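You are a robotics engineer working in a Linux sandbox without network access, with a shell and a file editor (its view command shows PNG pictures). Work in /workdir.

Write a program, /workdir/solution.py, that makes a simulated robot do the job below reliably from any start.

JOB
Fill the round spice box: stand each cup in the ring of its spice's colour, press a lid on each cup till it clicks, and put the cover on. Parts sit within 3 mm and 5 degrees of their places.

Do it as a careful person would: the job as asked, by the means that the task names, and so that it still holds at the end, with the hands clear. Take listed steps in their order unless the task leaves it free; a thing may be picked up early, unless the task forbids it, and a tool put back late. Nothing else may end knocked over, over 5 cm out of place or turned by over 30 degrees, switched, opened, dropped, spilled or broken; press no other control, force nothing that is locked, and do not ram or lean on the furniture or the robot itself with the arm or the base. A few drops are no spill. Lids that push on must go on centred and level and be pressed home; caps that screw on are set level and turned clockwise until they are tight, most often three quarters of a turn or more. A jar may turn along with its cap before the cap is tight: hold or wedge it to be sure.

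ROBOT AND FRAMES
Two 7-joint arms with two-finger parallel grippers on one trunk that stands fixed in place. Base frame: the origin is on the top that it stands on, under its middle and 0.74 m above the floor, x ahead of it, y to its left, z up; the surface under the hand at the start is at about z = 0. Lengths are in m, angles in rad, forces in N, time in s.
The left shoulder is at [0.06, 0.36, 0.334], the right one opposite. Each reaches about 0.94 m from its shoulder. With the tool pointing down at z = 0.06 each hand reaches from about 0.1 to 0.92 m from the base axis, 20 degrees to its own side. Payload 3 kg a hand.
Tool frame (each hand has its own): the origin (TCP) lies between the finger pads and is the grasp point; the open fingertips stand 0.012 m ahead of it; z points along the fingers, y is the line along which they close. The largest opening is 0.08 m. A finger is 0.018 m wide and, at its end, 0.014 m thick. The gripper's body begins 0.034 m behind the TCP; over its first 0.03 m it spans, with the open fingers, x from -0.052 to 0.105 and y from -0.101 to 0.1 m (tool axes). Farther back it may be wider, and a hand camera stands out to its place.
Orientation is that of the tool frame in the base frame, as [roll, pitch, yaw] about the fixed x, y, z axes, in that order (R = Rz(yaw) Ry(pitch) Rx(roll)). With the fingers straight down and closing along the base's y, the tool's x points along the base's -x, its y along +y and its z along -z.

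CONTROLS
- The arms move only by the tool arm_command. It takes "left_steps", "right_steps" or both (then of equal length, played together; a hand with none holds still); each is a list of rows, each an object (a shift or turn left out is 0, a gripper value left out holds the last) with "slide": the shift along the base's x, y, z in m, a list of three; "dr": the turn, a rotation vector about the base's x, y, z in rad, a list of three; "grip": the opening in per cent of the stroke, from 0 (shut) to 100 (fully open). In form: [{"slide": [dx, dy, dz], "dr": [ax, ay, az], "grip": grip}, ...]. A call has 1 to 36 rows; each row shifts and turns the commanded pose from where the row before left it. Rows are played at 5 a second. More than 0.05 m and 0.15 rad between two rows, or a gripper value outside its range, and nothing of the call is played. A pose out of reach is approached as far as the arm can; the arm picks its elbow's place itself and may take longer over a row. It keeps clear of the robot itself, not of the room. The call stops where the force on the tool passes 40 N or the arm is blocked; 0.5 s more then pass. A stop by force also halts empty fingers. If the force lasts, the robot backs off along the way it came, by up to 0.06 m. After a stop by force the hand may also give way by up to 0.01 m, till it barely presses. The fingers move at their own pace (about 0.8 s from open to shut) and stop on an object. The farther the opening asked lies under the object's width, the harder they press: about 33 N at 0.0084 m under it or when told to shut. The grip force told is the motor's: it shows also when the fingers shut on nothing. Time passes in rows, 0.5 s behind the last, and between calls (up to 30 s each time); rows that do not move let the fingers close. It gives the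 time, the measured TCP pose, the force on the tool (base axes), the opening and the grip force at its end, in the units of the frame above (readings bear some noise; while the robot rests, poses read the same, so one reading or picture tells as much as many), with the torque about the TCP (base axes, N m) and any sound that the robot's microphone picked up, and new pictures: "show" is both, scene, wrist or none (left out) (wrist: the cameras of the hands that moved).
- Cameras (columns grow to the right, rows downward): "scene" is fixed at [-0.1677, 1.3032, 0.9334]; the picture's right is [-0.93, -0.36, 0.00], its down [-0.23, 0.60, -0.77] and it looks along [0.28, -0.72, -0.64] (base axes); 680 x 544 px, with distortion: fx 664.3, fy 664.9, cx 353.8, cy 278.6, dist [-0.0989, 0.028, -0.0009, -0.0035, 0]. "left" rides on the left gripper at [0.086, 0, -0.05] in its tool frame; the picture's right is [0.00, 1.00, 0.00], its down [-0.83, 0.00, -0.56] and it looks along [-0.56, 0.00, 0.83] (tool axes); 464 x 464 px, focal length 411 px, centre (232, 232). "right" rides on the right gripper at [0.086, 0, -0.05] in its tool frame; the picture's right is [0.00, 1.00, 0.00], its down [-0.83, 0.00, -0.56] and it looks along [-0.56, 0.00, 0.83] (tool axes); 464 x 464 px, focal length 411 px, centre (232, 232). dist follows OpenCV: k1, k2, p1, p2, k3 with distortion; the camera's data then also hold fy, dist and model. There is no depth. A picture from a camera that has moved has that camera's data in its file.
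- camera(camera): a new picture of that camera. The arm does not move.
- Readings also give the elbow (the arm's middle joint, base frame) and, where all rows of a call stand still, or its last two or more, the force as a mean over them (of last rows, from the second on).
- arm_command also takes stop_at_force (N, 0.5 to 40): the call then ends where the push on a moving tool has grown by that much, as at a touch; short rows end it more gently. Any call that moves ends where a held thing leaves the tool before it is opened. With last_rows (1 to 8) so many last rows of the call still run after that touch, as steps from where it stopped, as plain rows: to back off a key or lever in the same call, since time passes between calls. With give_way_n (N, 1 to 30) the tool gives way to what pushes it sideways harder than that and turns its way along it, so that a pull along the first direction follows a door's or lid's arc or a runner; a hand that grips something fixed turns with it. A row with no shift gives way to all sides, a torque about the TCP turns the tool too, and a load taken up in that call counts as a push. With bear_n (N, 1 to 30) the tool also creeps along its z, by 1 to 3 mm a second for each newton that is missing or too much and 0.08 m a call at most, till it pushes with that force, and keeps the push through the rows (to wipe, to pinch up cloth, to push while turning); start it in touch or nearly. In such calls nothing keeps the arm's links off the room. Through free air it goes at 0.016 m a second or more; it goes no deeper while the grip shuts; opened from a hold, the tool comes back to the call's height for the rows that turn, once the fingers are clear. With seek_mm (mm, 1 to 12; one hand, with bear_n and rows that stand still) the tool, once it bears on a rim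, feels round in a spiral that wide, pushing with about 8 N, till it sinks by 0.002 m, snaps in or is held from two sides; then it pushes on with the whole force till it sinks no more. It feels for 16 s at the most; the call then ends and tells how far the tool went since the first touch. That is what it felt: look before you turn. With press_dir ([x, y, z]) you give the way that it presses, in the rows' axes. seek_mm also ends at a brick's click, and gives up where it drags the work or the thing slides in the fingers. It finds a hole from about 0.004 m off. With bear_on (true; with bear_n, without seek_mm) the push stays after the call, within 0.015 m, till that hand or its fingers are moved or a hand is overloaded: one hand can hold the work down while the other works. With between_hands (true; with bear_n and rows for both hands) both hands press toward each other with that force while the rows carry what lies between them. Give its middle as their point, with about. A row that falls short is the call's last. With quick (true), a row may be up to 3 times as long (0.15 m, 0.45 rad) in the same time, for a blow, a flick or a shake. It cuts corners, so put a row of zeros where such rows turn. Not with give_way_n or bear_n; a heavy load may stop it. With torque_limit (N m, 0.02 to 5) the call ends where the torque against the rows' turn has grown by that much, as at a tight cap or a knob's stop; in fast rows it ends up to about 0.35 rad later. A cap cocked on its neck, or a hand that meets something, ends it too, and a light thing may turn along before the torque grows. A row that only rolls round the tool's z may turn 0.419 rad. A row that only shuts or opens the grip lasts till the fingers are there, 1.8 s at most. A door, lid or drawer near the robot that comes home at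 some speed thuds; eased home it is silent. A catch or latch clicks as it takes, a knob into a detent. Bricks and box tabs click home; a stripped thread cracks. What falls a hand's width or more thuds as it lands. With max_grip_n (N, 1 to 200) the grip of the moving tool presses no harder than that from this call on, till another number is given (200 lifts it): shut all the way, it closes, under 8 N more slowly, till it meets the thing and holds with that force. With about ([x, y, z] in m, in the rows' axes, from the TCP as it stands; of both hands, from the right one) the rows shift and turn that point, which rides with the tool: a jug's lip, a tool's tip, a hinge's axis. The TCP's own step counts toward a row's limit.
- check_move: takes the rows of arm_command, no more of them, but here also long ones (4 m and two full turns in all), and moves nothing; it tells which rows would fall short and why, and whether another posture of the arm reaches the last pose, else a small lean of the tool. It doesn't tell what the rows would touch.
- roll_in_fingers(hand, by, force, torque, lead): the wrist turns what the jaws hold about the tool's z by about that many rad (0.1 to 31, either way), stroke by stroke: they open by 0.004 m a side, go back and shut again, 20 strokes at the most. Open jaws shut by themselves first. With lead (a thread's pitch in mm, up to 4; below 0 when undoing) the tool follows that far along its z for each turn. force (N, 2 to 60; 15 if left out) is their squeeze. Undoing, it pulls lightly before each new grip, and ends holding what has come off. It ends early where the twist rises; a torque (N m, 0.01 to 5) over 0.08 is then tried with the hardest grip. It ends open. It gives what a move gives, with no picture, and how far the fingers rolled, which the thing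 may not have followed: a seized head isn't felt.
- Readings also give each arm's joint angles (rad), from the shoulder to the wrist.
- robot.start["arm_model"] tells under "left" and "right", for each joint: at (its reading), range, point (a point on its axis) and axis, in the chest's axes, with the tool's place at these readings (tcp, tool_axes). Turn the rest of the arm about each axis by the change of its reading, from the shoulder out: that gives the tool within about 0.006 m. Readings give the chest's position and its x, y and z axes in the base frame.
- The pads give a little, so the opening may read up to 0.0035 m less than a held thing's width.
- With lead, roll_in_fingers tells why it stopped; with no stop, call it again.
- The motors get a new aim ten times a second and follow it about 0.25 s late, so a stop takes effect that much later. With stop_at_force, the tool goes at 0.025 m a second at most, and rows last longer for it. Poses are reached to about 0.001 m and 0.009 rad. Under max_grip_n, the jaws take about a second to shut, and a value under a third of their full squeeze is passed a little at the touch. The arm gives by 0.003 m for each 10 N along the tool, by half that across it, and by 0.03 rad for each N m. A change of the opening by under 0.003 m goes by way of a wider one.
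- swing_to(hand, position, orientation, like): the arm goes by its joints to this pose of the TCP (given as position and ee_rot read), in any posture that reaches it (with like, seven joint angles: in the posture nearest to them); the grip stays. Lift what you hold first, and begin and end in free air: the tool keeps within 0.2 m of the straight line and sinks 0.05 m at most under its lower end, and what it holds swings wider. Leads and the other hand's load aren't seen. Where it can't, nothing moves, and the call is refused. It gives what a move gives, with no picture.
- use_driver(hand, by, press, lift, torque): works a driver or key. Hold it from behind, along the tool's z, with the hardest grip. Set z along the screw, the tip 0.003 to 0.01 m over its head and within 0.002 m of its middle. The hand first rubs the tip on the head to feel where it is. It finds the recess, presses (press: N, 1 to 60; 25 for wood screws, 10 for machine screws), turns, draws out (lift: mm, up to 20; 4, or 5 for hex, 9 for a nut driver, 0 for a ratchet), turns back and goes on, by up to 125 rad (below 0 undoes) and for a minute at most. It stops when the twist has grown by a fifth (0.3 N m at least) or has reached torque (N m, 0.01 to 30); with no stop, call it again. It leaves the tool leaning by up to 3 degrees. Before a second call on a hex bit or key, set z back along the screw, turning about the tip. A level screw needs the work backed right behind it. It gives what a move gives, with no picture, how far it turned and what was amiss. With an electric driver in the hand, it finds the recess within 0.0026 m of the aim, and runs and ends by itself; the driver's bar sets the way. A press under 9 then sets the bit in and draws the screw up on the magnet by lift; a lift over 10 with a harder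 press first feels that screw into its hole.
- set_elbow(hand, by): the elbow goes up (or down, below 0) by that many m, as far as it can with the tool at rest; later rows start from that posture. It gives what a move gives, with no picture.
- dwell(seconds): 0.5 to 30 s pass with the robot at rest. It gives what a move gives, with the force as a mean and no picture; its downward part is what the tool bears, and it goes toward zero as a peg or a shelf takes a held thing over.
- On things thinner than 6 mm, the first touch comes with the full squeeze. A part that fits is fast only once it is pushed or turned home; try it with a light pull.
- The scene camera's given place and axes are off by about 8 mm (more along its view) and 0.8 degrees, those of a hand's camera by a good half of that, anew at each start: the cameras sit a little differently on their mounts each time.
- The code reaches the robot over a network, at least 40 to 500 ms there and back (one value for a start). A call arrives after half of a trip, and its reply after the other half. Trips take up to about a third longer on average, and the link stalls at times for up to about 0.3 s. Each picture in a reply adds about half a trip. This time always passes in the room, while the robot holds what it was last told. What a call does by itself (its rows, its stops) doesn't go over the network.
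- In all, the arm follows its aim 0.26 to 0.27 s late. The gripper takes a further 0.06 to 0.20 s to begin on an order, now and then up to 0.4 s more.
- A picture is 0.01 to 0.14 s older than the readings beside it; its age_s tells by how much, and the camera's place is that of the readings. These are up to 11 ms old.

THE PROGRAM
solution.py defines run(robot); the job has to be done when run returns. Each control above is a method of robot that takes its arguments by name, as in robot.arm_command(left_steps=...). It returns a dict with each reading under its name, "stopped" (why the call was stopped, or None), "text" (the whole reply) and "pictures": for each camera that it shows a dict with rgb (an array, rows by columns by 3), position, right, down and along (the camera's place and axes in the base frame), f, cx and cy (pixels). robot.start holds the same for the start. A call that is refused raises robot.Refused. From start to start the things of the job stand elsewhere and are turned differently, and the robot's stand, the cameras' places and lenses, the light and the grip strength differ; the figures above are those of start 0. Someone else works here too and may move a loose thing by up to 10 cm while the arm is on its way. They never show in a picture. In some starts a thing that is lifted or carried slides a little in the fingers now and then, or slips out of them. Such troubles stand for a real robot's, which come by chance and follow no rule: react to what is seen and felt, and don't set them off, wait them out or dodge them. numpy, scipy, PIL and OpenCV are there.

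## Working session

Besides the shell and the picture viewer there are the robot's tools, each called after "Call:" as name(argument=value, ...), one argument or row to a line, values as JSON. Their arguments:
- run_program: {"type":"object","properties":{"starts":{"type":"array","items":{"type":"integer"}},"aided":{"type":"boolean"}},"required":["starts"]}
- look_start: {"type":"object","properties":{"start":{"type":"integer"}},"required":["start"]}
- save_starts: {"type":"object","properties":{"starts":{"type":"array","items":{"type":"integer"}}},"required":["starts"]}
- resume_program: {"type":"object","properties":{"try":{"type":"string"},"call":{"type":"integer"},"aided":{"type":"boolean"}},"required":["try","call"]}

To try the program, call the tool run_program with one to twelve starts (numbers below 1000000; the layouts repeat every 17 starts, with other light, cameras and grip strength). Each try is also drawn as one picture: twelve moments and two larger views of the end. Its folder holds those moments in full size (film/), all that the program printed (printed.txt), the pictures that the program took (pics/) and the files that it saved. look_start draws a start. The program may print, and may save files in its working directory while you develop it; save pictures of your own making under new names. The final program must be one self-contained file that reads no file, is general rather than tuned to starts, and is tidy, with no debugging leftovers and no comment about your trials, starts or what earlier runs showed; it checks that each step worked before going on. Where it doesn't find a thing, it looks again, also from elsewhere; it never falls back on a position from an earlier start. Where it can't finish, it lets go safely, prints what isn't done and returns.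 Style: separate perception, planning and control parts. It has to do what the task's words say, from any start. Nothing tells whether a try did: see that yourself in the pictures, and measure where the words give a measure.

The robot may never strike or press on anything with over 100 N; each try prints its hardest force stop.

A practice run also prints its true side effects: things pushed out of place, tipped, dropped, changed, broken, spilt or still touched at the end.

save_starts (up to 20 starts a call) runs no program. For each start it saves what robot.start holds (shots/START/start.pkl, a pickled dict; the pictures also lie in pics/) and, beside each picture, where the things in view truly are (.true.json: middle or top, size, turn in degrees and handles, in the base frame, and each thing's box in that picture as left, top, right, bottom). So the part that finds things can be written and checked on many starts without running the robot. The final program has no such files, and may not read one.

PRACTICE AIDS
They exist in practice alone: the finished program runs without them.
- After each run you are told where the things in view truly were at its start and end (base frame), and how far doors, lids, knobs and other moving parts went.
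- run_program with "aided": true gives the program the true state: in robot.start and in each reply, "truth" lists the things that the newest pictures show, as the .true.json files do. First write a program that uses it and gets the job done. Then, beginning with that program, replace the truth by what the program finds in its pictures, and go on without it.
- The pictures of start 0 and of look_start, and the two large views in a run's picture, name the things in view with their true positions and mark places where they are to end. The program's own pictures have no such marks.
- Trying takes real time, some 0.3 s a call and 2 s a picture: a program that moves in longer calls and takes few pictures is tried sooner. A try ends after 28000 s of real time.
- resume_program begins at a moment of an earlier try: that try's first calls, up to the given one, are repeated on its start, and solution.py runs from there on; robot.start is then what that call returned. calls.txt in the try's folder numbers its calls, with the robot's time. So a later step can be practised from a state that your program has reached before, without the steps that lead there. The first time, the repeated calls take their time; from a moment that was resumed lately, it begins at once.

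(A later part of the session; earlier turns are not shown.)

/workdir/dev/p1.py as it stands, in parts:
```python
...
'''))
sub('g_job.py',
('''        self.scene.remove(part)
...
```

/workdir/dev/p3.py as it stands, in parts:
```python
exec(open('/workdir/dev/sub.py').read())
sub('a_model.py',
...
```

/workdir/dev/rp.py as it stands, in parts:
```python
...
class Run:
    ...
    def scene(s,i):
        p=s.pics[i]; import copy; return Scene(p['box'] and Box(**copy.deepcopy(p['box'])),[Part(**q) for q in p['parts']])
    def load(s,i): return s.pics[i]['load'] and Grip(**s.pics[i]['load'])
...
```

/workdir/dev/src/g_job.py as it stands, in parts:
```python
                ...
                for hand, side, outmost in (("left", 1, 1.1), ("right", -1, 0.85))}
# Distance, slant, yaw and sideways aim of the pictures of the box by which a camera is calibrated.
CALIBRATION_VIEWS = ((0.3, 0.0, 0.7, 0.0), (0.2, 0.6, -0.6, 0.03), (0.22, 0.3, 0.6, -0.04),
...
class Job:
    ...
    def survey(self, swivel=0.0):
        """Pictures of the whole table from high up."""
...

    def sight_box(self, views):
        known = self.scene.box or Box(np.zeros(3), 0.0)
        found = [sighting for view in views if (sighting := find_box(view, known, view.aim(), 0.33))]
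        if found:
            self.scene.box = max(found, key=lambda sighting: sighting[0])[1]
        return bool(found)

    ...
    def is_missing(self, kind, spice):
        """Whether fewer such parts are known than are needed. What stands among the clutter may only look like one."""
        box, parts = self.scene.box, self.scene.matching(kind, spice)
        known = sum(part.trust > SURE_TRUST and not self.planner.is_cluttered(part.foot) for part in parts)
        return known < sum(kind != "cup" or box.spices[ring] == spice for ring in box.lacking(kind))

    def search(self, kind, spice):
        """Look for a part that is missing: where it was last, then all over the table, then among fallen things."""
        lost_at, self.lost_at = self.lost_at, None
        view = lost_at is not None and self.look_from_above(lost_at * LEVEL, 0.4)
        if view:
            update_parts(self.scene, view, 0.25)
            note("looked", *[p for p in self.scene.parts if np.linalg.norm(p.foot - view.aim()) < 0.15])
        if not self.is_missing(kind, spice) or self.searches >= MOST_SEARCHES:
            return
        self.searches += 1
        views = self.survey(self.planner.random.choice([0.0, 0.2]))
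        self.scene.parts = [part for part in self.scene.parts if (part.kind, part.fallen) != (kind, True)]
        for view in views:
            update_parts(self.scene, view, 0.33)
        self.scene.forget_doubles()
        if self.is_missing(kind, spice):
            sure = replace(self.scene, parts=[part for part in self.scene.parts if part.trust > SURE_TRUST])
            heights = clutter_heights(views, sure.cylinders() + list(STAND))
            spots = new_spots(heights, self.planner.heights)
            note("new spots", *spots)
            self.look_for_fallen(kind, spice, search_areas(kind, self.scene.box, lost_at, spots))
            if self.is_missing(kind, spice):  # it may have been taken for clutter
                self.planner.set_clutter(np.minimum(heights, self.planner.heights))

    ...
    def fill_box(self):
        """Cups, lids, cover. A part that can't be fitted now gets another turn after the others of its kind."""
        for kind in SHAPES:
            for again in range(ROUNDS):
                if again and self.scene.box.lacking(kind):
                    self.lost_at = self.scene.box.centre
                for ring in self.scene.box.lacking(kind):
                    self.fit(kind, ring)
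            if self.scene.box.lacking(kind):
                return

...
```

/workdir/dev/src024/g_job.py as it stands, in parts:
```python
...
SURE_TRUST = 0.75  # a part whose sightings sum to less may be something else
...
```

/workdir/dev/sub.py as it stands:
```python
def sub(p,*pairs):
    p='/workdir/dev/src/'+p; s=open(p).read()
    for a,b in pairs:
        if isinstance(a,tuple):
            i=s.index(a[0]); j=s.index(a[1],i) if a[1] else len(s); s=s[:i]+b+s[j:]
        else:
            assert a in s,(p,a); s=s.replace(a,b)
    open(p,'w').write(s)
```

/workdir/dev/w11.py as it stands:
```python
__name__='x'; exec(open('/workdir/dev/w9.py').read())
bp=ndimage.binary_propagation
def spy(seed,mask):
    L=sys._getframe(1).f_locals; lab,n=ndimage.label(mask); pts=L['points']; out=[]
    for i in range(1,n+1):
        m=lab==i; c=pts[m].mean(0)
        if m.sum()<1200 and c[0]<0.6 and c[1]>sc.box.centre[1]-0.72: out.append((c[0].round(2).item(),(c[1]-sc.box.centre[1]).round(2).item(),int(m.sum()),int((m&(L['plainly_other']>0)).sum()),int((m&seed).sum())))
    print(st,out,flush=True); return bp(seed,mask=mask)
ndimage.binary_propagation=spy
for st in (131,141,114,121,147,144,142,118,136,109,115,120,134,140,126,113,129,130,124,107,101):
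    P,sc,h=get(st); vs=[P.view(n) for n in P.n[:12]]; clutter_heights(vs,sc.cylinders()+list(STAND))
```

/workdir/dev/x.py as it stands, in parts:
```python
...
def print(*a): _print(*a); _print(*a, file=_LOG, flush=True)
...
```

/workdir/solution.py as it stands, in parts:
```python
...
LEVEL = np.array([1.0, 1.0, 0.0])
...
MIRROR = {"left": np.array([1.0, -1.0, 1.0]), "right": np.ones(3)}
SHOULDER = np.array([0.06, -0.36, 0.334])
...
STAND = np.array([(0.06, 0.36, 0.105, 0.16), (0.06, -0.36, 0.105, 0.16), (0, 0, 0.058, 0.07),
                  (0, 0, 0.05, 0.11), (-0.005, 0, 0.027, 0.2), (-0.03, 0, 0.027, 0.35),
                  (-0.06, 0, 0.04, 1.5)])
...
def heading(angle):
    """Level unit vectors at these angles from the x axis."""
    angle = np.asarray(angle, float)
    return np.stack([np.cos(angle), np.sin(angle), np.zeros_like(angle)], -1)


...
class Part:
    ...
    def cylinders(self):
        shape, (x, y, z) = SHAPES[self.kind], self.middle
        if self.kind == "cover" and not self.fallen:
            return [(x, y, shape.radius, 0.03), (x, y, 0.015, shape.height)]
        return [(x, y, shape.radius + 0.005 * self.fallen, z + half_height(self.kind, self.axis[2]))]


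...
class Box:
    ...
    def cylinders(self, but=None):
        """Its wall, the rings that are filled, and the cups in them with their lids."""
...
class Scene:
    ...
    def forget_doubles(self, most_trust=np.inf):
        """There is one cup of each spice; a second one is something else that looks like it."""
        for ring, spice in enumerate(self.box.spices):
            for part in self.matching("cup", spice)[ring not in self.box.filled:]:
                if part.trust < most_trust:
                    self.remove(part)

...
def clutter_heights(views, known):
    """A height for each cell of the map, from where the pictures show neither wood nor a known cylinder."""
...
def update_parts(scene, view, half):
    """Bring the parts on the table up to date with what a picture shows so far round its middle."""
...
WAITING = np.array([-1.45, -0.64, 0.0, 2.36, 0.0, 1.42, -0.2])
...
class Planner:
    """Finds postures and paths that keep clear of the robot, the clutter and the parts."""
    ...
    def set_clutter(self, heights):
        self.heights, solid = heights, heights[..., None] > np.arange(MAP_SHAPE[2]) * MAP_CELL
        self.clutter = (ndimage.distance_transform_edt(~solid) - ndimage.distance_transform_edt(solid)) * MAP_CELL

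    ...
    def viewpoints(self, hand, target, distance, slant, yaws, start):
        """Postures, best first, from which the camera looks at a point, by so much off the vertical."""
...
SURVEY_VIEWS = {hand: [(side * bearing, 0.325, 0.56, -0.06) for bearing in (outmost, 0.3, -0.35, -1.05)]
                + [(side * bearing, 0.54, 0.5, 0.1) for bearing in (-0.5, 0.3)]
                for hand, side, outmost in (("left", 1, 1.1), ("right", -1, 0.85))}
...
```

```bash
cd /workdir; python3 dev/w11.py; cat dev/final.py; cat dev/plain.py
```

```text
131 [(0.41, -0.53, 90, 76, 76)]
141 [(0.45, -0.64, 572, 523, 523), (0.41, -0.52, 74, 70, 70)]
114 [(0.45, -0.66, 575, 535, 535), (0.41, -0.53, 110, 85, 85)]
121 []
147 [(0.45, -0.63, 582, 524, 524), (0.41, -0.5, 99, 80, 80)]
144 [(0.07, -0.18, 52, 0, 0), (0.41, -0.53, 123, 82, 82)]
142 [(0.45, -0.64, 602, 547, 547), (0.41, -0.52, 97, 81, 81)]
118 [(0.45, -0.64, 575, 523, 523)]
136 [(0.45, -0.64, 571, 515, 515), (0.41, -0.52, 95, 72, 72)]
109 [(0.45, -0.65, 571, 537, 537), (0.41, -0.53, 50, 39, 39)]
115 [(0.45, -0.66, 577, 523, 523), (0.41, -0.53, 74, 67, 67)]
120 [(0.28, -0.56, 1194, 1120, 1120), (0.45, -0.62, 574, 517, 517), (0.41, -0.49, 97, 82, 82)]
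134 [(0.09, -0.19, 37, 0, 0), (0.45, -0.66, 590, 549, 549), (0.41, -0.53, 90, 76, 76)]
140 [(0.01, -0.15, 18, 0, 0), (0.41, -0.52, 86, 68, 68)]
126 [(0.45, -0.65, 569, 538, 538), (0.41, -0.53, 52, 39, 39)]
113 [(0.45, -0.63, 578, 533, 533), (0.41, -0.5, 97, 74, 74)]
129 [(0.45, -0.65, 587, 520, 520), (0.41, -0.52, 106, 85, 85)]
130 [(0.41, -0.5, 107, 87, 87)]
124 [(0.45, -0.64, 553, 523, 523), (0.41, -0.51, 62, 61, 61)]
107 [(0.45, -0.64, 574, 530, 530), (0.41, -0.51, 63, 61, 61)]
101 [(0.41, -0.51, 116, 91, 91)]
import glob,re,ast,collections
src=''.join(open(f).read() for f in sorted(glob.glob('/workdir/dev/src/*.py')))
src=''.join(l for l in src.splitlines(True) if not re.match(r'\s*note\(',l))
assert 'note(' not in src
tree=ast.parse(src); open('/workdir/solution.py','w').write(src)
uses=collections.Counter()
for n in ast.walk(tree):
    if isinstance(n,ast.Name) and isinstance(n.ctx,ast.Load): uses[n.id]+=1
    if isinstance(n,ast.Attribute) and isinstance(n.ctx,ast.Load): uses[n.attr]+=1
defs=set()
for n in ast.walk(tree):
    if isinstance(n,(ast.FunctionDef,ast.ClassDef)): defs.add(n.name)
    if isinstance(n,ast.Name) and isinstance(n.ctx,ast.Store): defs.add(n.id)
    if isinstance(n,ast.Attribute) and isinstance(n.ctx,ast.Store): defs.add(n.attr)
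    if isinstance(n,ast.alias): defs.add(n.asname or n.name)
    if isinstance(n,ast.arg): defs.add(n.arg)
    if isinstance(n,ast.ExceptHandler) and n.name: defs.add(n.name)
print('unused',sorted(d for d in defs if not uses[d]))
import builtins
print('undefined',{n.id for n in ast.walk(tree) if isinstance(n,ast.Name)}-defs-set(dir(builtins)))
for f in ast.walk(tree):
    if isinstance(f,ast.FunctionDef):
        ld={n.id for n in ast.walk(f) if isinstance(n,ast.Name) and isinstance(n.ctx,ast.Load)}
        st={n.id for n in ast.walk(f) if isinstance(n,ast.Name) and isinstance(n.ctx,ast.Store)}|{a.arg for a in f.args.args}
        if st-ld-{'_','self'}: print(' local unused',f.name,st-ld-{'_','self'})
L=src.split('\n'); print(len(L),'lines;',sum(len(l)>120 for l in L),'long')
exec(open('/workdir/dev/rp.py').read())
import json
class Plain:
    fx=staticmethod(lambda x:x)
    def __init__(s,d):
        s.f={int(f.split('/')[-1].split('_')[0]):f for f in glob.glob(f'/workdir/runs/{d}/pics/*.json') if 'scene' not in f and '/000' not in f}
        s.n=sorted(s.f); s.corr={h:np.zeros(6) for h in HANDS}; s.wood={h:None for h in HANDS}; vs=[s.view(n) for n in s.n[:12]]; s.wood={h:wood_hue([v for v in vs if v.hand==h]) for h in HANDS}
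    def view(s,n,opening=0.08):
        f=s.f[n]; j={k:(np.array(v) if isinstance(v,list) else v) for k,v in json.load(open(f)).items()}; h=f[:-5].split('_')[-1]
        j['rgb']=Plain.fx(cv2.imread(f[:-4]+'png')[...,::-1])
        A=Rotation.from_matrix(np.column_stack([j[k] for k in('right','down','along')])).as_matrix()
        c,sn=np.cos(CAMERA_LEAN),np.sin(CAMERA_LEAN); R=A@np.array([[0,1,0],[-c,0,-sn],[-sn,0,c]])
        return View(h,j,(j['position']-R@CAMERA_PLACE,R),opening,s.corr[h],s.wood[h])
    def im(s,n,k=1): return cv2.resize(cv2.imread(s.f[n][:-4]+'png'),None,fx=k,fy=k,interpolation=cv2.INTER_CUBIC)
    def calibrate(s):
        vs=[s.view(n) for n in s.n[:24]]
        found=[x for v in vs[:12] if (x:=find_box(v,Box(np.zeros(3),0.),v.aim(),.33))]
        s.corr,s.box=calibrate(vs[12:],max(found,key=lambda x:x[0])[1])
```

```bash
cd /workdir; cat > /tmp/e.py <<'E'
exec(open('/workdir/dev/sub.py').read())
sub('g_job.py',
('''        views = self.survey(self.planner.random.choice([0.0, 0.2]))
        self.scene.parts = [part for part in self.scene.parts if (part.kind, part.fallen) != (kind, True)]
        for view in views:
            update_parts(self.scene, view, 0.33)
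        self.scene.forget_doubles()
        if self.is_missing(kind, spice):
            sure = replace(self.scene, parts=[part for part in self.scene.parts if part.trust > SURE_TRUST])
            heights = clutter_heights(views, sure.cylinders() + list(STAND))
''','''        self.scene.parts = [part for part in self.scene.parts if (part.kind, part.fallen) != (kind, True)]
        heights = self.survey_again()
        if self.is_missing(kind, spice):
'''),
('''    def sight_box(self, views):''','''    def survey_again(self):
        """Bring all the parts on the table up to date. Gives the heights of the clutter as it shows now."""
        views = self.survey(self.planner.random.choice([0.0, 0.2]))
        for view in views:
            update_parts(self.scene, view, 0.33)
        self.scene.forget_doubles()
        if len(views) < FEWEST_SURVEY_VIEWS:
            return self.planner.heights
        sure = replace(self.scene, parts=[part for part in self.scene.parts if part.trust > SURE_TRUST])
        return clutter_heights(views, sure.cylinders() + list(STAND))

    def sight_box(self, views):'''),
('''# Distance, slant, yaw and sideways''','''FEWEST_SURVEY_VIEWS = 10
# Distance, slant, yaw and sideways'''),
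('''                    self.lost_at = self.scene.box.centre
                for ring''','''                    self.lost_at = self.scene.box.centre
                    self.planner.set_clutter(np.minimum(self.survey_again(), self.planner.heights))
                for ring'''))
E
python3 /tmp/e.py; python3 dev/final.py; awk 'length>120{print FILENAME": "FNR": "$0}' solution.py
```

```text
unused ['_', '__init__']
undefined set()
2140 lines; 0 long
```

```bash
cd /workdir; cat > dev/w16.py <<'E'
__name__='x'; exec(open('/workdir/dev/w9.py').read())
for st in range(119,136,2):
    _,b,ps,h=pickle.load(open(f'/workdir/dev/k{st}.pkl','rb')); pl=Planner(); pl.set_clutter(h)
    print(st,[sum(bool(pl.viewpoints(hand,SHOULDER*MIRROR[hand]*LEVEL+reach*heading(bearing+sw),height,slant,bearing+sw+np.array([0,-.2,.2]),WAITING)) for hand,r in SURVEY_VIEWS.items() for bearing,reach,height,slant in r) for sw in (0,0.2)])
E
python3 dev/w16.py; cp solution.py dev/final035.py; cp -r dev/src dev/src035; ls runs | tail -3
```

```text
119 [12, 11]
121 [12, 11]
123 [12, 11]
125 [12, 11]
127 [12, 11]
129 [12, 11]
131 [12, 11]
133 [12, 11]
135 [12, 11]
034_start145
034_start146
034_start147
```

Call:
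run_program(
  starts=[262,322,298,273,263,267,308,325,304,221,223,292],
)

```text
start 262: the program ran to its end; ended at 1287 s after 656 calls; force stops 0; side effects: none; picture: runs/043_start262/film.png
truly, at the start (base frame, m): round spice box middle [0.323, 0.347, 0.018], turned -91.0 degrees; salt cup middle [0.523, -0.014, 0.02], turned -27.0 degrees; turmeric cup middle [0.18, -0.071, 0.02], turned 13.0 degrees; chilli cup middle [0.116, 0.238, 0.02], turned -131.0 degrees; cardamom cup middle [0.423, -0.101, 0.02], turned 159.0 degrees; pepper cup middle [0.387, 0.141, 0.02], turned 111.0 degrees; coriander cup middle [0.448, 0.049, 0.02], turned 173.0 degrees; cinnamon cup middle [0.478, 0.262, 0.02], turned -9.0 degrees; box cover middle [0.4, 0.598, 0.028], turned 90.0 degrees; cup lid middle [0.101, 0.058, 0.006], turned -105.0 degrees; cup lid middle [0.265, 0.148, 0.006], turned 160.0 degrees; cup lid middle [0.472, 0.753, 0.006], turned 168.0 degrees; cup lid middle [0.36, 0.759, 0.006], turned 120.0 degrees; leaflet middle [0.654, 0.355, 0.133], turned -92.0 degrees; narrow sleeve middle [0.41, -0.18, 0.036], turned 90.0 degrees
truly, at the end (base frame, m): round spice box middle [0.323, 0.347, 0.018], turned -91.0 degrees; salt cup middle [0.323, 0.347, 0.024], turned 39.0 degrees; turmeric cup middle [0.268, 0.38, 0.024], turned -78.0 degrees; chilli cup middle [0.116, 0.238, 0.02], turned -131.0 degrees; cardamom cup middle [0.322, 0.282, 0.024], turned -157.0 degrees; pepper cup middle [0.378, 0.314, 0.024], turned 110.0 degrees; coriander cup middle [0.378, 0.378, 0.024], turned -128.0 degrees; cinnamon cup middle [0.324, 0.41, 0.024], turned 72.0 degrees; box cover middle [0.4, 0.598, 0.028], turned 90.0 degrees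; cup lid middle [0.101, 0.058, 0.006], turned -105.0 degrees; cup lid middle [0.265, 0.148, 0.006], turned 160.0 degrees; cup lid middle [0.472, 0.753, 0.006], turned 168.0 degrees
chilli cup: the fingers didn't close on it
chilli cup: the fingers didn't close on it
chilli cup: none is found within reach
chilli cup: none is found within reach
chilli cup: none is found within reach
chilli cup: none is found within reach
Not fitted: the chilli cup, the salt lid, the cardamom lid, the pepper lid, the coriander lid, the cinnamon lid, the turmeric lid, the chilli lid, the cover.

start 322: the program ran to its end; ended at 1046 s after 559 calls; force stops 0; side effects: none; picture: runs/043_start322/film.png
truly, at the start (base frame, m): round spice box middle [0.323, 0.035, 0.018], turned -85.0 degrees; salt cup middle [0.5, -0.203, 0.02], turned 89.0 degrees; turmeric cup middle [0.426, -0.249, 0.02], turned -76.0 degrees; chilli cup middle [0.163, -0.147, 0.02], turned 93.0 degrees; cardamom cup middle [0.265, -0.304, 0.02], turned -153.0 degrees; pepper cup middle [0.337, -0.189, 0.02], turned 110.0 degrees; coriander cup middle [0.559, -0.346, 0.02], turned -149.0 degrees; cinnamon cup middle [0.513, 0.027, 0.02], turned -143.0 degrees; box cover middle [0.372, 0.302, 0.028], turned 97.0 degrees; cup lid middle [0.424, -0.164, 0.006], turned 122.0 degrees; cup lid middle [0.443, -0.361, 0.006], turned -40.0 degrees; cup lid middle [0.107, 0.077, 0.006], turned 170.0 degrees; cup lid middle [0.093, 0.155, 0.006], turned 113.0 degrees; cup lid middle [0.199, 0.45, 0.006], turned -44.0 degrees; cup lid middle [0.197, 0.285, 0.006], turned 91.0 degrees; cup lid middle [0.298, 0.489, 0.006], turned -11.0 degrees
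truly, at the end (base frame, m): round spice box middle [0.324, 0.036, 0.018], turned -84.0 degrees; salt cup middle [0.325, 0.035, 0.024], turned 148.0 degrees; turmeric cup middle [0.266, 0.062, 0.024], turned -40.0 degrees; chilli cup middle [0.272, -0.001, 0.024], turned 113.0 degrees; cardamom cup middle [0.33, -0.027, 0.024], turned -125.0 degrees; pepper cup middle [0.381, 0.009, 0.024], turned 123.0 degrees; coriander cup middle [0.376, 0.073, 0.024], turned -129.0 degrees; cinnamon cup middle [0.317, 0.099, 0.024], turned -47.0 degrees; box cover middle [0.323, 0.037, 0.054], turned 96.0 degrees; cup lid middle [0.325, 0.035, 0.043], turned 150.0 degrees; cup lid middle [0.272, -0.001, 0.043], turned -34.0 degrees; cup lid middle [0.33, -0.027, 0.043], turned 71.0 degrees; cup lid middle [0.381, 0.009, 0.043], turned 44.0 degrees; cup lid middle [0.266, 0.062, 0.043], turned -157.0 degrees; cup lid middle [0.376, 0.073, 0.043], turned 52.0 degrees; cup lid middle [0.317, 0.099, 0.043], turned -88.0 degrees
Done.

start 298: the program ran to its end; ended at 1153 s after 653 calls; force stops 0; side effects: none; picture: runs/043_start298/film.png
truly, at the start (base frame, m): round spice box middle [0.323, 0.35, 0.018], turned -83.0 degrees; turmeric cup middle [0.377, 0.034, 0.02], turned 149.0 degrees; chilli cup middle [0.371, 0.173, 0.02], turned 176.0 degrees; cardamom cup middle [0.274, 0.069, 0.02], turned 73.0 degrees; pepper cup middle [0.045, 0.176, 0.02], turned 148.0 degrees; coriander cup middle [0.484, 0.438, 0.02], turned 175.0 degrees; cinnamon cup middle [0.492, 0.139, 0.02], turned -70.0 degrees; box cover middle [0.419, 0.597, 0.028], turned 91.0 degrees; cup lid middle [0.475, -0.006, 0.006], turned -78.0 degrees; cup lid middle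 [0.247, 0.186, 0.006], turned -6.0 degrees; cup lid middle [0.257, 0.571, 0.006], turned 13.0 degrees; cup lid middle [0.072, 0.72, 0.006], turned 90.0 degrees; cup lid middle [0.147, 0.573, 0.006], turned 126.0 degrees; cup lid middle [0.2, 0.763, 0.006], turned 105.0 degrees; narrow sleeve middle [0.41, -0.18, 0.036], turned 90.0 degrees; leaflet middle [0.663, 0.3, 0.133], turned -89.0 degrees
truly, at the end (base frame, m): round spice box middle [0.323, 0.351, 0.018], turned -83.0 degrees; salt cup middle [0.323, 0.35, 0.024], turned 127.0 degrees; turmeric cup middle [0.265, 0.376, 0.024], turned 96.0 degrees; chilli cup middle [0.273, 0.313, 0.024], turned 146.0 degrees; cardamom cup middle [0.332, 0.288, 0.024], turned 95.0 degrees; pepper cup middle [0.381, 0.327, 0.024], turned 62.0 degrees; coriander cup middle [0.374, 0.389, 0.024], turned 69.0 degrees; cinnamon cup middle [0.316, 0.414, 0.024], turned 4.0 degrees; box cover middle [0.323, 0.35, 0.054], turned 38.0 degrees; cup lid middle [0.273, 0.313, 0.043], turned -55.0 degrees; cup lid middle [0.323, 0.35, 0.043], turned 1.0 degrees; cup lid middle [0.316, 0.414, 0.043], turned -77.0 degrees; cup lid middle [0.381, 0.327, 0.043], turned -74.0 degrees; cup lid middle [0.265, 0.376, 0.043], turned -2.0 degrees; cup lid middle [0.374, 0.389, 0.043], turned -48.0 degrees; cup lid middle [0.332, 0.288, 0.043], turned -1.0 degrees
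lid: it isn't where it was seen
Done.

start 273: the program ran to its end; ended at 1766 s after 926 calls; force stops 0; side effects: none; picture: runs/043_start273/film.png
truly, at the start (base frame, m): round spice box middle [0.334, 0.009, 0.018], turned -92.0 degrees; salt cup middle [0.285, -0.212, 0.02], turned -39.0 degrees; turmeric cup middle [0.235, -0.377, 0.02], turned 62.0 degrees; chilli cup middle [0.121, -0.244, 0.02], turned 61.0 degrees; cardamom cup middle [0.495, -0.046, 0.02], turned -175.0 degrees; pepper cup middle [0.126, -0.065, 0.02], turned -103.0 degrees; coriander cup middle [0.513, 0.087, 0.02], turned -146.0 degrees; cinnamon cup middle [0.515, -0.17, 0.02], turned -116.0 degrees; box cover middle [0.426, 0.269, 0.028], turned 89.0 degrees; cup lid middle [0.206, -0.213, 0.006], turned -169.0 degrees; cup lid middle [0.453, -0.273, 0.006], turned 86.0 degrees; cup lid middle [0.234, 0.365, 0.006], turned -11.0 degrees; cup lid middle [0.121, 0.077, 0.006], turned 10.0 degrees; cup lid middle [0.247, 0.269, 0.006], turned 180.0 degrees; cup lid middle [0.326, 0.458, 0.006], turned -128.0 degrees; cup lid middle [0.037, 0.156, 0.006], turned -89.0 degrees
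truly, at the end (base frame, m): round spice box middle [0.335, 0.01, 0.018], turned -91.0 degrees; salt cup middle [0.335, 0.011, 0.024], turned -18.0 degrees; turmeric cup middle [0.281, 0.044, 0.024], turned 88.0 degrees; chilli cup middle [0.121, -0.244, 0.02], turned 61.0 degrees; cardamom cup middle [0.334, -0.052, 0.024], turned 108.0 degrees; pepper cup middle [0.39, -0.023, 0.024], turned -52.0 degrees; coriander cup middle [0.392, 0.041, 0.024], turned -100.0 degrees; cinnamon cup middle [0.337, 0.074, 0.024], turned -11.0 degrees; box cover middle [0.426, 0.269, 0.028], turned 89.0 degrees; cup lid middle [0.206, -0.213, 0.006], turned -169.0 degrees; cup lid middle [0.453, -0.273, 0.006], turned 86.0 degrees; cup lid middle [0.121, 0.077, 0.006], turned 10.0 degrees; cup lid middle [0.247, 0.269, 0.006], turned 180.0 degrees; cup lid middle [0.037, 0.156, 0.006], turned -89.0 degrees
salt cup: it has left the fingers
chilli cup: the fingers didn't close on it
chilli cup: the fingers didn't close on it
chilli cup: none is found within reach
coriander cup: it isn't where it was seen
turmeric cup: the fingers didn't close on it
turmeric cup: the fingers didn't close on it
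turmeric cup: it has left the fingers
chilli cup: none is found within reach
chilli cup: none is found within reach
chilli cup: none is found within reach
Not fitted: the chilli cup, the salt lid, the chilli lid, the cardamom lid, the pepper lid, the coriander lid, the cinnamon lid, the turmeric lid, the cover.

start 263: the program ran to its end; ended at 1319 s after 708 calls; force stops 0; side effects: none; picture: runs/043_start263/film.png
truly, at the start (base frame, m): round spice box middle [0.335, -0.06, 0.018], turned -90.0 degrees; salt cup middle [0.249, -0.285, 0.02], turned 42.0 degrees; turmeric cup middle [0.197, -0.419, 0.02], turned -65.0 degrees; chilli cup middle [0.49, -0.182, 0.02], turned 9.0 degrees; cardamom cup middle [0.335, -0.303, 0.02], turned 102.0 degrees; pepper cup middle [0.466, -0.38, 0.02], turned 99.0 degrees; coriander cup middle [0.312, -0.209, 0.02], turned 85.0 degrees; cinnamon cup middle [0.476, -0.257, 0.02], turned 180.0 degrees; box cover middle [0.409, 0.194, 0.028], turned 86.0 degrees; cup lid middle [0.169, -0.23, 0.006], turned -15.0 degrees; cup lid middle [0.315, -0.433, 0.006], turned -49.0 degrees; cup lid middle [0.168, 0.133, 0.006], turned 113.0 degrees; cup lid middle [0.129, -0.085, 0.006], turned -69.0 degrees; cup lid middle [0.249, 0.388, 0.006], turned 11.0 degrees; cup lid middle [0.245, 0.293, 0.006], turned 100.0 degrees; cup lid middle [0.171, 0.27, 0.006], turned 11.0 degrees
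truly, at the end (base frame, m): round spice box middle [0.336, -0.06, 0.018], turned -90.0 degrees; salt cup middle [0.336, -0.06, 0.024], turned 69.0 degrees; turmeric cup middle [0.281, -0.027, 0.024], turned -132.0 degrees; chilli cup middle [0.281, -0.091, 0.024], turned -112.0 degrees; cardamom cup middle [0.336, -0.124, 0.024], turned 140.0 degrees; pepper cup middle [0.391, -0.092, 0.024], turned 129.0 degrees; coriander cup middle [0.391, -0.027, 0.024], turned 33.0 degrees; cinnamon cup middle [0.336, 0.004, 0.024], turned 44.0 degrees; box cover middle [0.336, -0.061, 0.054], turned 73.0 degrees; cup lid middle [0.336, -0.06, 0.043], turned 12.0 degrees; cup lid middle [0.281, -0.091, 0.043], turned -58.0 degrees; cup lid middle [0.336, -0.124, 0.043], turned 67.0 degrees; cup lid middle [0.391, -0.092, 0.043], turned -47.0 degrees; cup lid middle [0.391, -0.027, 0.043], turned -119.0 degrees; cup lid middle [0.281, -0.027, 0.043], turned -178.0 degrees; cup lid middle [0.336, 0.004, 0.043], turned -63.0 degrees
turmeric cup: the fingers didn't close on it
lid: the fingers didn't close on it
lid: the fingers didn't close on it
Done.

start 267: the program ran to its end; ended at 1273 s after 733 calls; force stops 0; side effects: none; picture: runs/043_start267/film.png
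truly, at the start (base frame, m): round spice box middle [0.342, 0.153, 0.018], turned -91.0 degrees; salt cup middle [0.403, -0.282, 0.02], turned 130.0 degrees; turmeric cup middle [0.12, -0.088, 0.02], turned -134.0 degrees; chilli cup middle [0.138, 0.033, 0.02], turned 104.0 degrees; cardamom cup middle [0.123, -0.173, 0.02], turned 47.0 degrees; pepper cup middle [0.353, -0.16, 0.02], turned -108.0 degrees; coriander cup middle [0.303, -0.019, 0.02], turned 141.0 degrees; cinnamon cup middle [0.392, -0.059, 0.02], turned -94.0 degrees; box cover middle [0.402, 0.425, 0.028], turned 91.0 degrees; cup lid middle [0.477, -0.15, 0.006], turned -62.0 degrees; cup lid middle [0.265, -0.213, 0.006], turned 23.0 degrees; cup lid middle [0.056, 0.17, 0.006], turned 21.0 degrees; cup lid middle [0.14, 0.135, 0.006], turned -161.0 degrees; cup lid middle [0.355, 0.605, 0.006], turned 64.0 degrees; leaflet middle [0.628, 0.034, 0.133], turned -90.0 degrees
truly, at the end (base frame, m): round spice box middle [0.342, 0.154, 0.018], turned -91.0 degrees; salt cup middle [0.342, 0.155, 0.024], turned 144.0 degrees; turmeric cup middle [0.288, 0.188, 0.024], turned 97.0 degrees; chilli cup middle [0.286, 0.124, 0.024], turned 94.0 degrees; cardamom cup middle [0.34, 0.09, 0.024], turned -68.0 degrees; pepper cup middle [0.396, 0.12, 0.024], turned -24.0 degrees; coriander cup middle [0.397, 0.185, 0.024], turned 153.0 degrees; cinnamon cup middle [0.344, 0.218, 0.024], turned -83.0 degrees; box cover middle [0.341, 0.154, 0.054], turned 74.0 degrees; cup lid middle [0.396, 0.12, 0.043], turned -94.0 degrees; cup lid middle [0.342, 0.155, 0.043], turned 104.0 degrees; cup lid middle [0.34, 0.09, 0.043], turned -71.0 degrees; cup lid middle [0.397, 0.185, 0.043], turned 153.0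 degrees; cup lid middle [0.344, 0.218, 0.043], turned -168.0 degrees; cup lid middle [0.288, 0.188, 0.043], turned -80.0 degrees; cup lid middle [0.286, 0.124, 0.043], turned -43.0 degrees
truly, parts that move: brown mailer right front ear turns from 90 (shut) to 0 (open) degrees: -0 at the start, -0 to -0 on the way, -0 at the end
pepper cup: it has left the fingers
coriander cup: it has left the fingers
cinnamon cup: it isn't where it was seen
Done.

start 308: the program ran to its end; ended at 2288 s after 1296 calls; force stops 0; side effects: none; picture: runs/043_start308/film.png
truly, at the start (base frame, m): round spice box middle [0.367, -0.062, 0.018], turned -86.0 degrees; salt cup middle [0.377, -0.319, 0.02], turned 112.0 degrees; turmeric cup middle [0.304, -0.473, 0.02], turned -118.0 degrees; chilli cup middle [0.253, -0.227, 0.02], turned -108.0 degrees; cardamom cup middle [0.46, -0.224, 0.02], turned 55.0 degrees; pepper cup middle [0.163, -0.163, 0.02], turned 45.0 degrees; coriander cup middle [0.281, -0.343, 0.02], turned 4.0 degrees; cinnamon cup middle [0.474, -0.432, 0.02], turned 141.0 degrees; box cover middle [0.41, 0.195, 0.028], turned 84.0 degrees; cup lid middle [0.355, -0.229, 0.006], turned 24.0 degrees; cup lid middle [0.074, -0.224, 0.006], turned 38.0 degrees; cup lid middle [0.202, 0.061, 0.006], turned 115.0 degrees; cup lid middle [0.198, -0.022, 0.006], turned -145.0 degrees; cup lid middle [0.47, 0.355, 0.006], turned 178.0 degrees; cup lid middle [0.051, 0.148, 0.006], turned 49.0 degrees; cup lid middle [0.148, 0.264, 0.006], turned 161.0 degrees
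truly, at the end (base frame, m): round spice box middle [0.366, -0.061, 0.018], turned -86.0 degrees; salt cup middle [0.365, -0.061, 0.024], turned 136.0 degrees; turmeric cup middle [0.308, -0.033, 0.024], turned 172.0 degrees; chilli cup middle [0.312, -0.097, 0.024], turned -151.0 degrees; cardamom cup middle [0.37, -0.123, 0.024], turned -3.0 degrees; pepper cup middle [0.422, -0.089, 0.024], turned 109.0 degrees; coriander cup middle [0.418, -0.025, 0.024], turned -48.0 degrees; cinnamon cup middle [0.361, 0.003, 0.024], turned -156.0 degrees; box cover middle [0.41, 0.195, 0.028], turned 84.0 degrees; cup lid middle [0.365, -0.061, 0.043], turned 70.0 degrees; cup lid middle [0.074, -0.224, 0.006], turned 38.0 degrees; cup lid middle [0.37, -0.123, 0.043], turned -24.0 degrees; cup lid middle [0.308, -0.033, 0.043], turned -125.0 degrees; cup lid middle [0.312, -0.097, 0.043], turned 99.0 degrees; cup lid middle [0.422, -0.089, 0.043], turned -157.0 degrees; cup lid middle [0.148, 0.264, 0.006], turned 161.0 degrees
cardamom cup: it didn't go home
lid: the fingers didn't close on it
lid: it has left the fingers
lid: the fingers didn't close on it
lid: the fingers didn't close on it
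lid: the fingers didn't close on it
lid: none is found within reach
lid: none is found within reach
lid: none is found within reach
lid: none is found within reach
lid: none is found within reach
lid: none is found within reach
lid: none is found within reach
lid: none is found within reach
Not fitted: the coriander lid, the cinnamon lid, the cover.

start 325: the program ran to its end; ended at 2339 s after 1317 calls; force stops 0; side effects: none; picture: runs/043_start325/film.png
truly, at the start (base frame, m): round spice box middle [0.367, -0.062, 0.018], turned -86.0 degrees; salt cup middle [0.377, -0.319, 0.02], turned 112.0 degrees; turmeric cup middle [0.304, -0.473, 0.02], turned -118.0 degrees; chilli cup middle [0.253, -0.227, 0.02], turned -108.0 degrees; cardamom cup middle [0.46, -0.224, 0.02], turned 55.0 degrees; pepper cup middle [0.163, -0.163, 0.02], turned 45.0 degrees; coriander cup middle [0.281, -0.343, 0.02], turned 4.0 degrees; cinnamon cup middle [0.474, -0.432, 0.02], turned 141.0 degrees; box cover middle [0.41, 0.195, 0.028], turned 84.0 degrees; cup lid middle [0.355, -0.229, 0.006], turned 24.0 degrees; cup lid middle [0.074, -0.224, 0.006], turned 38.0 degrees; cup lid middle [0.202, 0.061, 0.006], turned 115.0 degrees; cup lid middle [0.198, -0.022, 0.006], turned -145.0 degrees; cup lid middle [0.47, 0.355, 0.006], turned 178.0 degrees; cup lid middle [0.051, 0.148, 0.006], turned 49.0 degrees; cup lid middle [0.148, 0.264, 0.006], turned 161.0 degrees
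truly, at the end (base frame, m): round spice box middle [0.367, -0.062, 0.018], turned -86.0 degrees; salt cup middle [0.367, -0.063, 0.024], turned 125.0 degrees; turmeric cup middle [0.31, -0.034, 0.024], turned 77.0 degrees; chilli cup middle [0.315, -0.097, 0.024], turned -97.0 degrees; cardamom cup middle [0.371, -0.126, 0.024], turned -16.0 degrees; pepper cup middle [0.424, -0.091, 0.024], turned 104.0 degrees; coriander cup middle [0.42, -0.027, 0.024], turned -45.0 degrees; cinnamon cup middle [0.364, 0.001, 0.024], turned -141.0 degrees; box cover middle [0.41, 0.196, 0.028], turned 84.0 degrees; cup lid middle [0.42, -0.027, 0.043], turned 66.0 degrees; cup lid middle [0.074, -0.224, 0.006], turned 38.0 degrees; cup lid middle [0.367, -0.063, 0.043], turned 107.0 degrees; cup lid middle [0.424, -0.091, 0.043], turned -123.0 degrees; cup lid middle [0.364, 0.001, 0.043], turned 106.0 degrees; cup lid middle [0.31, -0.034, 0.043], turned 29.0 degrees; cup lid middle [0.148, 0.264, 0.006], turned 161.0 degrees
turmeric cup: it has left the fingers
lid: the fingers didn't close on it
lid: the fingers didn't close on it
lid: the fingers didn't close on it
lid: the fingers didn't close on it
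lid: none is found within reach
lid: none is found within reach
lid: none is found within reach
lid: none is found within reach
lid: none is found within reach
lid: none is found within reach
lid: none is found within reach
lid: none is found within reach
Not fitted: the chilli lid, the cardamom lid, the cover.

start 304: the program ran to its end; ended at 1747 s after 1025 calls; force stops 0; side effects: none; picture: runs/043_start304/film.png
truly, at the start (base frame, m): round spice box middle [0.327, -0.049, 0.018], turned -89.0 degrees; salt cup middle [0.397, -0.276, 0.02], turned -148.0 degrees; turmeric cup middle [0.302, -0.261, 0.02], turned 97.0 degrees; chilli cup middle [0.162, -0.138, 0.02], turned -9.0 degrees; cardamom cup middle [0.255, -0.372, 0.02], turned 8.0 degrees; pepper cup middle [0.488, -0.489, 0.02], turned 125.0 degrees; coriander cup middle [0.108, -0.05, 0.02], turned -149.0 degrees; cinnamon cup middle [0.531, -0.327, 0.02], turned 71.0 degrees; box cover middle [0.404, 0.224, 0.028], turned 88.0 degrees; cup lid middle [0.41, -0.364, 0.006], turned -42.0 degrees; cup lid middle [0.381, -0.464, 0.006], turned 76.0 degrees; cup lid middle [0.042, 0.237, 0.006], turned -146.0 degrees; cup lid middle [0.186, -0.22, 0.006], turned -19.0 degrees; cup lid middle [0.162, 0.25, 0.006], turned 65.0 degrees; cup lid middle [0.154, 0.144, 0.006], turned -46.0 degrees; cup lid middle [0.243, 0.299, 0.006], turned 72.0 degrees
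truly, at the end (base frame, m): round spice box middle [0.327, -0.049, 0.018], turned -89.0 degrees; salt cup middle [0.327, -0.049, 0.024], turned -115.0 degrees; turmeric cup middle [0.271, -0.019, 0.024], turned 131.0 degrees; chilli cup middle [0.272, -0.082, 0.024], turned -36.0 degrees; cardamom cup middle [0.327, -0.112, 0.024], turned 34.0 degrees; pepper cup middle [0.382, -0.08, 0.024], turned -158.0 degrees; coriander cup middle [0.382, -0.017, 0.024], turned -74.0 degrees; cinnamon cup middle [0.325, 0.014, 0.024], turned 127.0 degrees; box cover middle [0.404, 0.224, 0.028], turned 88.0 degrees; cup lid middle [0.327, -0.049, 0.043], turned 35.0 degrees; cup lid middle [0.271, -0.019, 0.043], turned 61.0 degrees; cup lid middle [0.042, 0.237, 0.006], turned -146.0 degrees; cup lid middle [0.272, -0.082, 0.043], turned -10.0 degrees; cup lid middle [0.327, -0.112, 0.043], turned 142.0 degrees; cup lid middle [0.382, -0.08, 0.043], turned -106.0 degrees; cup lid middle [0.382, -0.017, 0.043], turned 57.0 degrees
turmeric cup: it has left the fingers
cardamom cup: the fingers didn't close on it
lid: the fingers didn't close on it
lid: the fingers didn't close on it
lid: the fingers didn't close on it
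lid: none is found within reach
lid: none is found within reach
lid: none is found within reach
lid: none is found within reach
Not fitted: the cinnamon lid, the cover.

start 221: the program ran to its end; ended at 1500 s after 825 calls; force stops 0; side effects: none; picture: runs/043_start221/film.png
truly, at the start (base frame, m): round spice box middle [0.335, 0.34, 0.018], turned -90.0 degrees; salt cup middle [0.402, -0.059, 0.02], turned -122.0 degrees; turmeric cup middle [0.238, 0.15, 0.02], turned -154.0 degrees; chilli cup middle [0.33, 0.177, 0.02], turned -74.0 degrees; coriander cup middle [0.319, -0.027, 0.02], turned 123.0 degrees; cinnamon cup middle [0.432, 0.102, 0.02], turned 0.0 degrees; box cover middle [0.4, 0.626, 0.028], turned 95.0 degrees; cup lid middle [0.3, 0.07, 0.006], turned 165.0 degrees; cup lid middle [0.507, 0.371, 0.006], turned -169.0 degrees; cup lid middle [0.229, 0.524, 0.006], turned 75.0 degrees; cup lid middle [0.097, 0.703, 0.006], turned 14.0 degrees; cup lid middle [0.153, 0.452, 0.006], turned 169.0 degrees; cup lid middle [0.213, 0.687, 0.006], turned -34.0 degrees; leaflet middle [0.656, 0.356, 0.133], turned -91.0 degrees; narrow sleeve middle [0.41, -0.18, 0.036], turned 90.0 degrees
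truly, at the end (base frame, m): round spice box middle [0.335, 0.339, 0.018], turned -89.0 degrees; salt cup middle [0.335, 0.34, 0.024], turned -159.0 degrees; turmeric cup middle [0.279, 0.371, 0.024], turned 144.0 degrees; chilli cup middle [0.28, 0.307, 0.024], turned -97.0 degrees; cardamom cup middle [0.336, 0.275, 0.024], turned -52.0 degrees; pepper cup middle [0.391, 0.307, 0.024], turned -82.0 degrees; coriander cup middle [0.39, 0.373, 0.024], turned -54.0 degrees; cinnamon cup middle [0.335, 0.403, 0.024], turned 37.0 degrees; box cover middle [0.335, 0.34, 0.054], turned 105.0 degrees; cup lid middle [0.391, 0.307, 0.043], turned 87.0 degrees; cup lid middle [0.335, 0.34, 0.043], turned 166.0 degrees; cup lid middle [0.336, 0.275, 0.043], turned -168.0 degrees; cup lid middle [0.335, 0.403, 0.043], turned -2.0 degrees; cup lid middle [0.28, 0.307, 0.043], turned -38.0 degrees; cup lid middle [0.39, 0.373, 0.043], turned 12.0 degrees; cup lid middle [0.279, 0.371, 0.043], turned -139.0 degrees
pepper cup: it has left the fingers
cinnamon cup: it has left the fingers
turmeric cup: it has left the fingers
cover: things aren't placed as they were
cover: things aren't placed as they were
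Done.

start 223: the program ran to its end; ended at 2116 s after 1233 calls; force stops 0; side effects: none; picture: runs/043_start223/film.png
truly, at the start (base frame, m): round spice box middle [0.367, -0.062, 0.018], turned -86.0 degrees; salt cup middle [0.377, -0.319, 0.02], turned 112.0 degrees; chilli cup middle [0.253, -0.227, 0.02], turned -108.0 degrees; cardamom cup middle [0.46, -0.225, 0.02], turned 55.0 degrees; pepper cup middle [0.163, -0.163, 0.02], turned 45.0 degrees; coriander cup middle [0.281, -0.343, 0.02], turned 4.0 degrees; cinnamon cup middle [0.474, -0.432, 0.02], turned 141.0 degrees; box cover middle [0.41, 0.195, 0.028], turned 84.0 degrees; cup lid middle [0.355, -0.229, 0.006], turned 24.0 degrees; cup lid middle [0.074, -0.224, 0.006], turned 38.0 degrees; cup lid middle [0.202, 0.061, 0.006], turned 115.0 degrees; cup lid middle [0.198, -0.022, 0.006], turned -145.0 degrees; cup lid middle [0.471, 0.355, 0.006], turned 178.0 degrees; cup lid middle [0.051, 0.148, 0.006], turned 49.0 degrees; cup lid middle [0.148, 0.264, 0.006], turned 161.0 degrees; leaflet middle [0.651, -0.034, 0.133], turned -91.0 degrees
truly, at the end (base frame, m): round spice box middle [0.367, -0.06, 0.018], turned -86.0 degrees; salt cup middle [0.367, -0.061, 0.024], turned 165.0 degrees; turmeric cup middle [0.31, -0.032, 0.024], turned -1.0 degrees; chilli cup middle [0.314, -0.095, 0.024], turned -97.0 degrees; cardamom cup middle [0.371, -0.123, 0.024], turned -16.0 degrees; pepper cup middle [0.424, -0.089, 0.024], turned 70.0 degrees; coriander cup middle [0.42, -0.026, 0.024], turned -46.0 degrees; cinnamon cup middle [0.363, 0.003, 0.024], turned -132.0 degrees; box cover middle [0.41, 0.195, 0.028], turned 84.0 degrees; cup lid middle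 [0.367, -0.061, 0.043], turned 66.0 degrees; cup lid middle [0.074, -0.224, 0.006], turned 38.0 degrees; cup lid middle [0.363, 0.003, 0.043], turned 156.0 degrees; cup lid middle [0.42, -0.026, 0.043], turned -128.0 degrees; cup lid middle [0.424, -0.089, 0.043], turned 105.0 degrees; cup lid middle [0.31, -0.032, 0.043], turned 29.0 degrees; cup lid middle [0.148, 0.264, 0.006], turned 161.0 degrees
salt cup: it isn't where it was seen
lid: the fingers didn't close on it
lid: the fingers didn't close on it
lid: the fingers didn't close on it
lid: the fingers didn't close on it
lid: none is found within reach
lid: none is found within reach
lid: none is found within reach
lid: none is found within reach
lid: none is found within reach
lid: none is found within reach
lid: none is found within reach
lid: none is found within reach
Not fitted: the chilli lid, the cardamom lid, the cover.

start 292: the program ran to its end; ended at 1410 s after 771 calls; force stops 0; side effects: none; picture: runs/043_start292/film.png
truly, at the start (base frame, m): round spice box middle [0.339, 0.336, 0.018], turned -3.0 degrees; salt cup middle [0.283, -0.066, 0.02], turned -137.0 degrees; turmeric cup middle [0.147, 0.17, 0.02], turned 173.0 degrees; chilli cup middle [0.326, 0.045, 0.02], turned 156.0 degrees; cardamom cup middle [0.339, 0.161, 0.02], turned -91.0 degrees; pepper cup middle [0.189, -0.086, 0.02], turned -157.0 degrees; coriander cup middle [0.504, 0.264, 0.02], turned 130.0 degrees; cinnamon cup middle [0.404, 0.08, 0.02], turned -75.0 degrees; box cover middle [0.385, 0.597, 0.028], turned 91.0 degrees; cup lid middle [0.195, 0.048, 0.006], turned 48.0 degrees; cup lid middle [0.448, 0.168, 0.006], turned 71.0 degrees; cup lid middle [0.22, 0.509, 0.006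], turned -138.0 degrees; cup lid middle [0.515, 0.395, 0.006], turned -86.0 degrees; cup lid middle [0.355, 0.755, 0.006], turned 8.0 degrees; cup lid middle [0.195, 0.639, 0.006], turned -169.0 degrees; leaflet middle [0.665, 0.329, 0.133], turned -90.0 degrees
truly, at the end (base frame, m): round spice box middle [0.339, 0.336, 0.018], turned -3.0 degrees; salt cup middle [0.339, 0.337, 0.024], turned 171.0 degrees; turmeric cup middle [0.305, 0.283, 0.024], turned 170.0 degrees; chilli cup middle [0.369, 0.28, 0.024], turned 176.0 degrees; cardamom cup middle [0.403, 0.334, 0.024], turned -147.0 degrees; pepper cup middle [0.374, 0.39, 0.024], turned 13.0 degrees; coriander cup middle [0.31, 0.393, 0.024], turned -118.0 degrees; cinnamon cup middle [0.277, 0.339, 0.024], turned -115.0 degrees; box cover middle [0.339, 0.336, 0.054], turned -16.0 degrees; cup lid middle [0.403, 0.334, 0.043], turned 56.0 degrees; cup lid middle [0.339, 0.337, 0.043], turned 94.0 degrees; cup lid middle [0.31, 0.393, 0.043], turned 177.0 degrees; cup lid middle [0.374, 0.39, 0.043], turned 157.0 degrees; cup lid middle [0.305, 0.283, 0.043], turned -113.0 degrees; cup lid middle [0.277, 0.339, 0.043], turned 113.0 degrees; cup lid middle [0.369, 0.28, 0.043], turned -66.0 degrees
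chilli cup: it has left the fingers
cardamom cup: it has left the fingers
cardamom cup: it isn't where it was seen
lid: it has left the fingers
Done.
```

```bash
cd /workdir; ls runs/043_start262; head -c 1500 runs/043_start262/calls.txt; echo; grep -n -i -E "short|itself|reach|block|clear" runs/043_start262/calls.txt | cut -c1-400 | head -20
```

```text
calls.txt
film
film.png
pics
printed.txt
solution.py
1 1.6 s arm_command
2 3.0 s arm_command
3 6.0 s swing_to
4 8.4 s swing_to
5 10.5 s swing_to
6 11.7 s dwell
7 11.9 s camera
8 14.6 s swing_to
9 15.8 s dwell
10 16.0 s camera
11 18.9 s swing_to
12 20.1 s dwell
13 20.3 s camera
14 22.4 s swing_to
15 23.6 s dwell
16 23.8 s camera
17 26.2 s swing_to
18 27.4 s dwell
19 27.7 s camera
20 29.8 s swing_to
21 31.4 s swing_to
22 32.5 s dwell
23 32.7 s camera
24 36.5 s swing_to
25 38.3 s swing_to
26 39.8 s swing_to
27 41.0 s dwell
28 41.2 s camera
29 42.8 s swing_to
30 44.0 s dwell
31 44.2 s camera
32 46.4 s swing_to
33 47.6 s dwell
34 47.8 s camera
35 49.9 s swing_to
36 51.1 s dwell
37 51.3 s camera
38 53.8 s swing_to
39 55.0 s dwell
40 55.2 s camera
41 57.2 s swing_to
42 59.1 s swing_to
43 60.4 s dwell
44 60.5 s camera
45 73.3 s swing_to
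46 75.1 s swing_to
47 77.7 s swing_to
48 78.8 s dwell
49 79.0 s camera
50 82.0 s swing_to
51 84.3 s swing_to
52 85.5 s dwell
53 85.8 s camera
54 89.4 s swing_to
55 92.3 s swing_to
56 93.5 s dwell
57 93.7 s camera
58 96.0 s swing_to
59 98.6 s swing_to
60 99.8 s dwell
61 100.0 s camera
62 105.3 s swing_to
63 106.5 s dwell
64 106.7 s camera
65 109.0 s swing_to
66 110.2 s dwell
67 110.4 s camera
68 112.8 s swing_to
69 115.2 s swing_to
70 116.6 s swing_to
71 120.1 s swing_to
72 123.1 s swing_to
73 124.6 s swing_to
74 126.2 s swing_to
75 127.4 s dwell
76 127.6 s camera
77 131.4 s swing_to
78 132.6 s dwell
79 132.9 s camera
80 135.7 s swing_to
81 136.9 s dwell
82 137.1 s camera
83 138.8 s swing_to
84 140.0 s d
```

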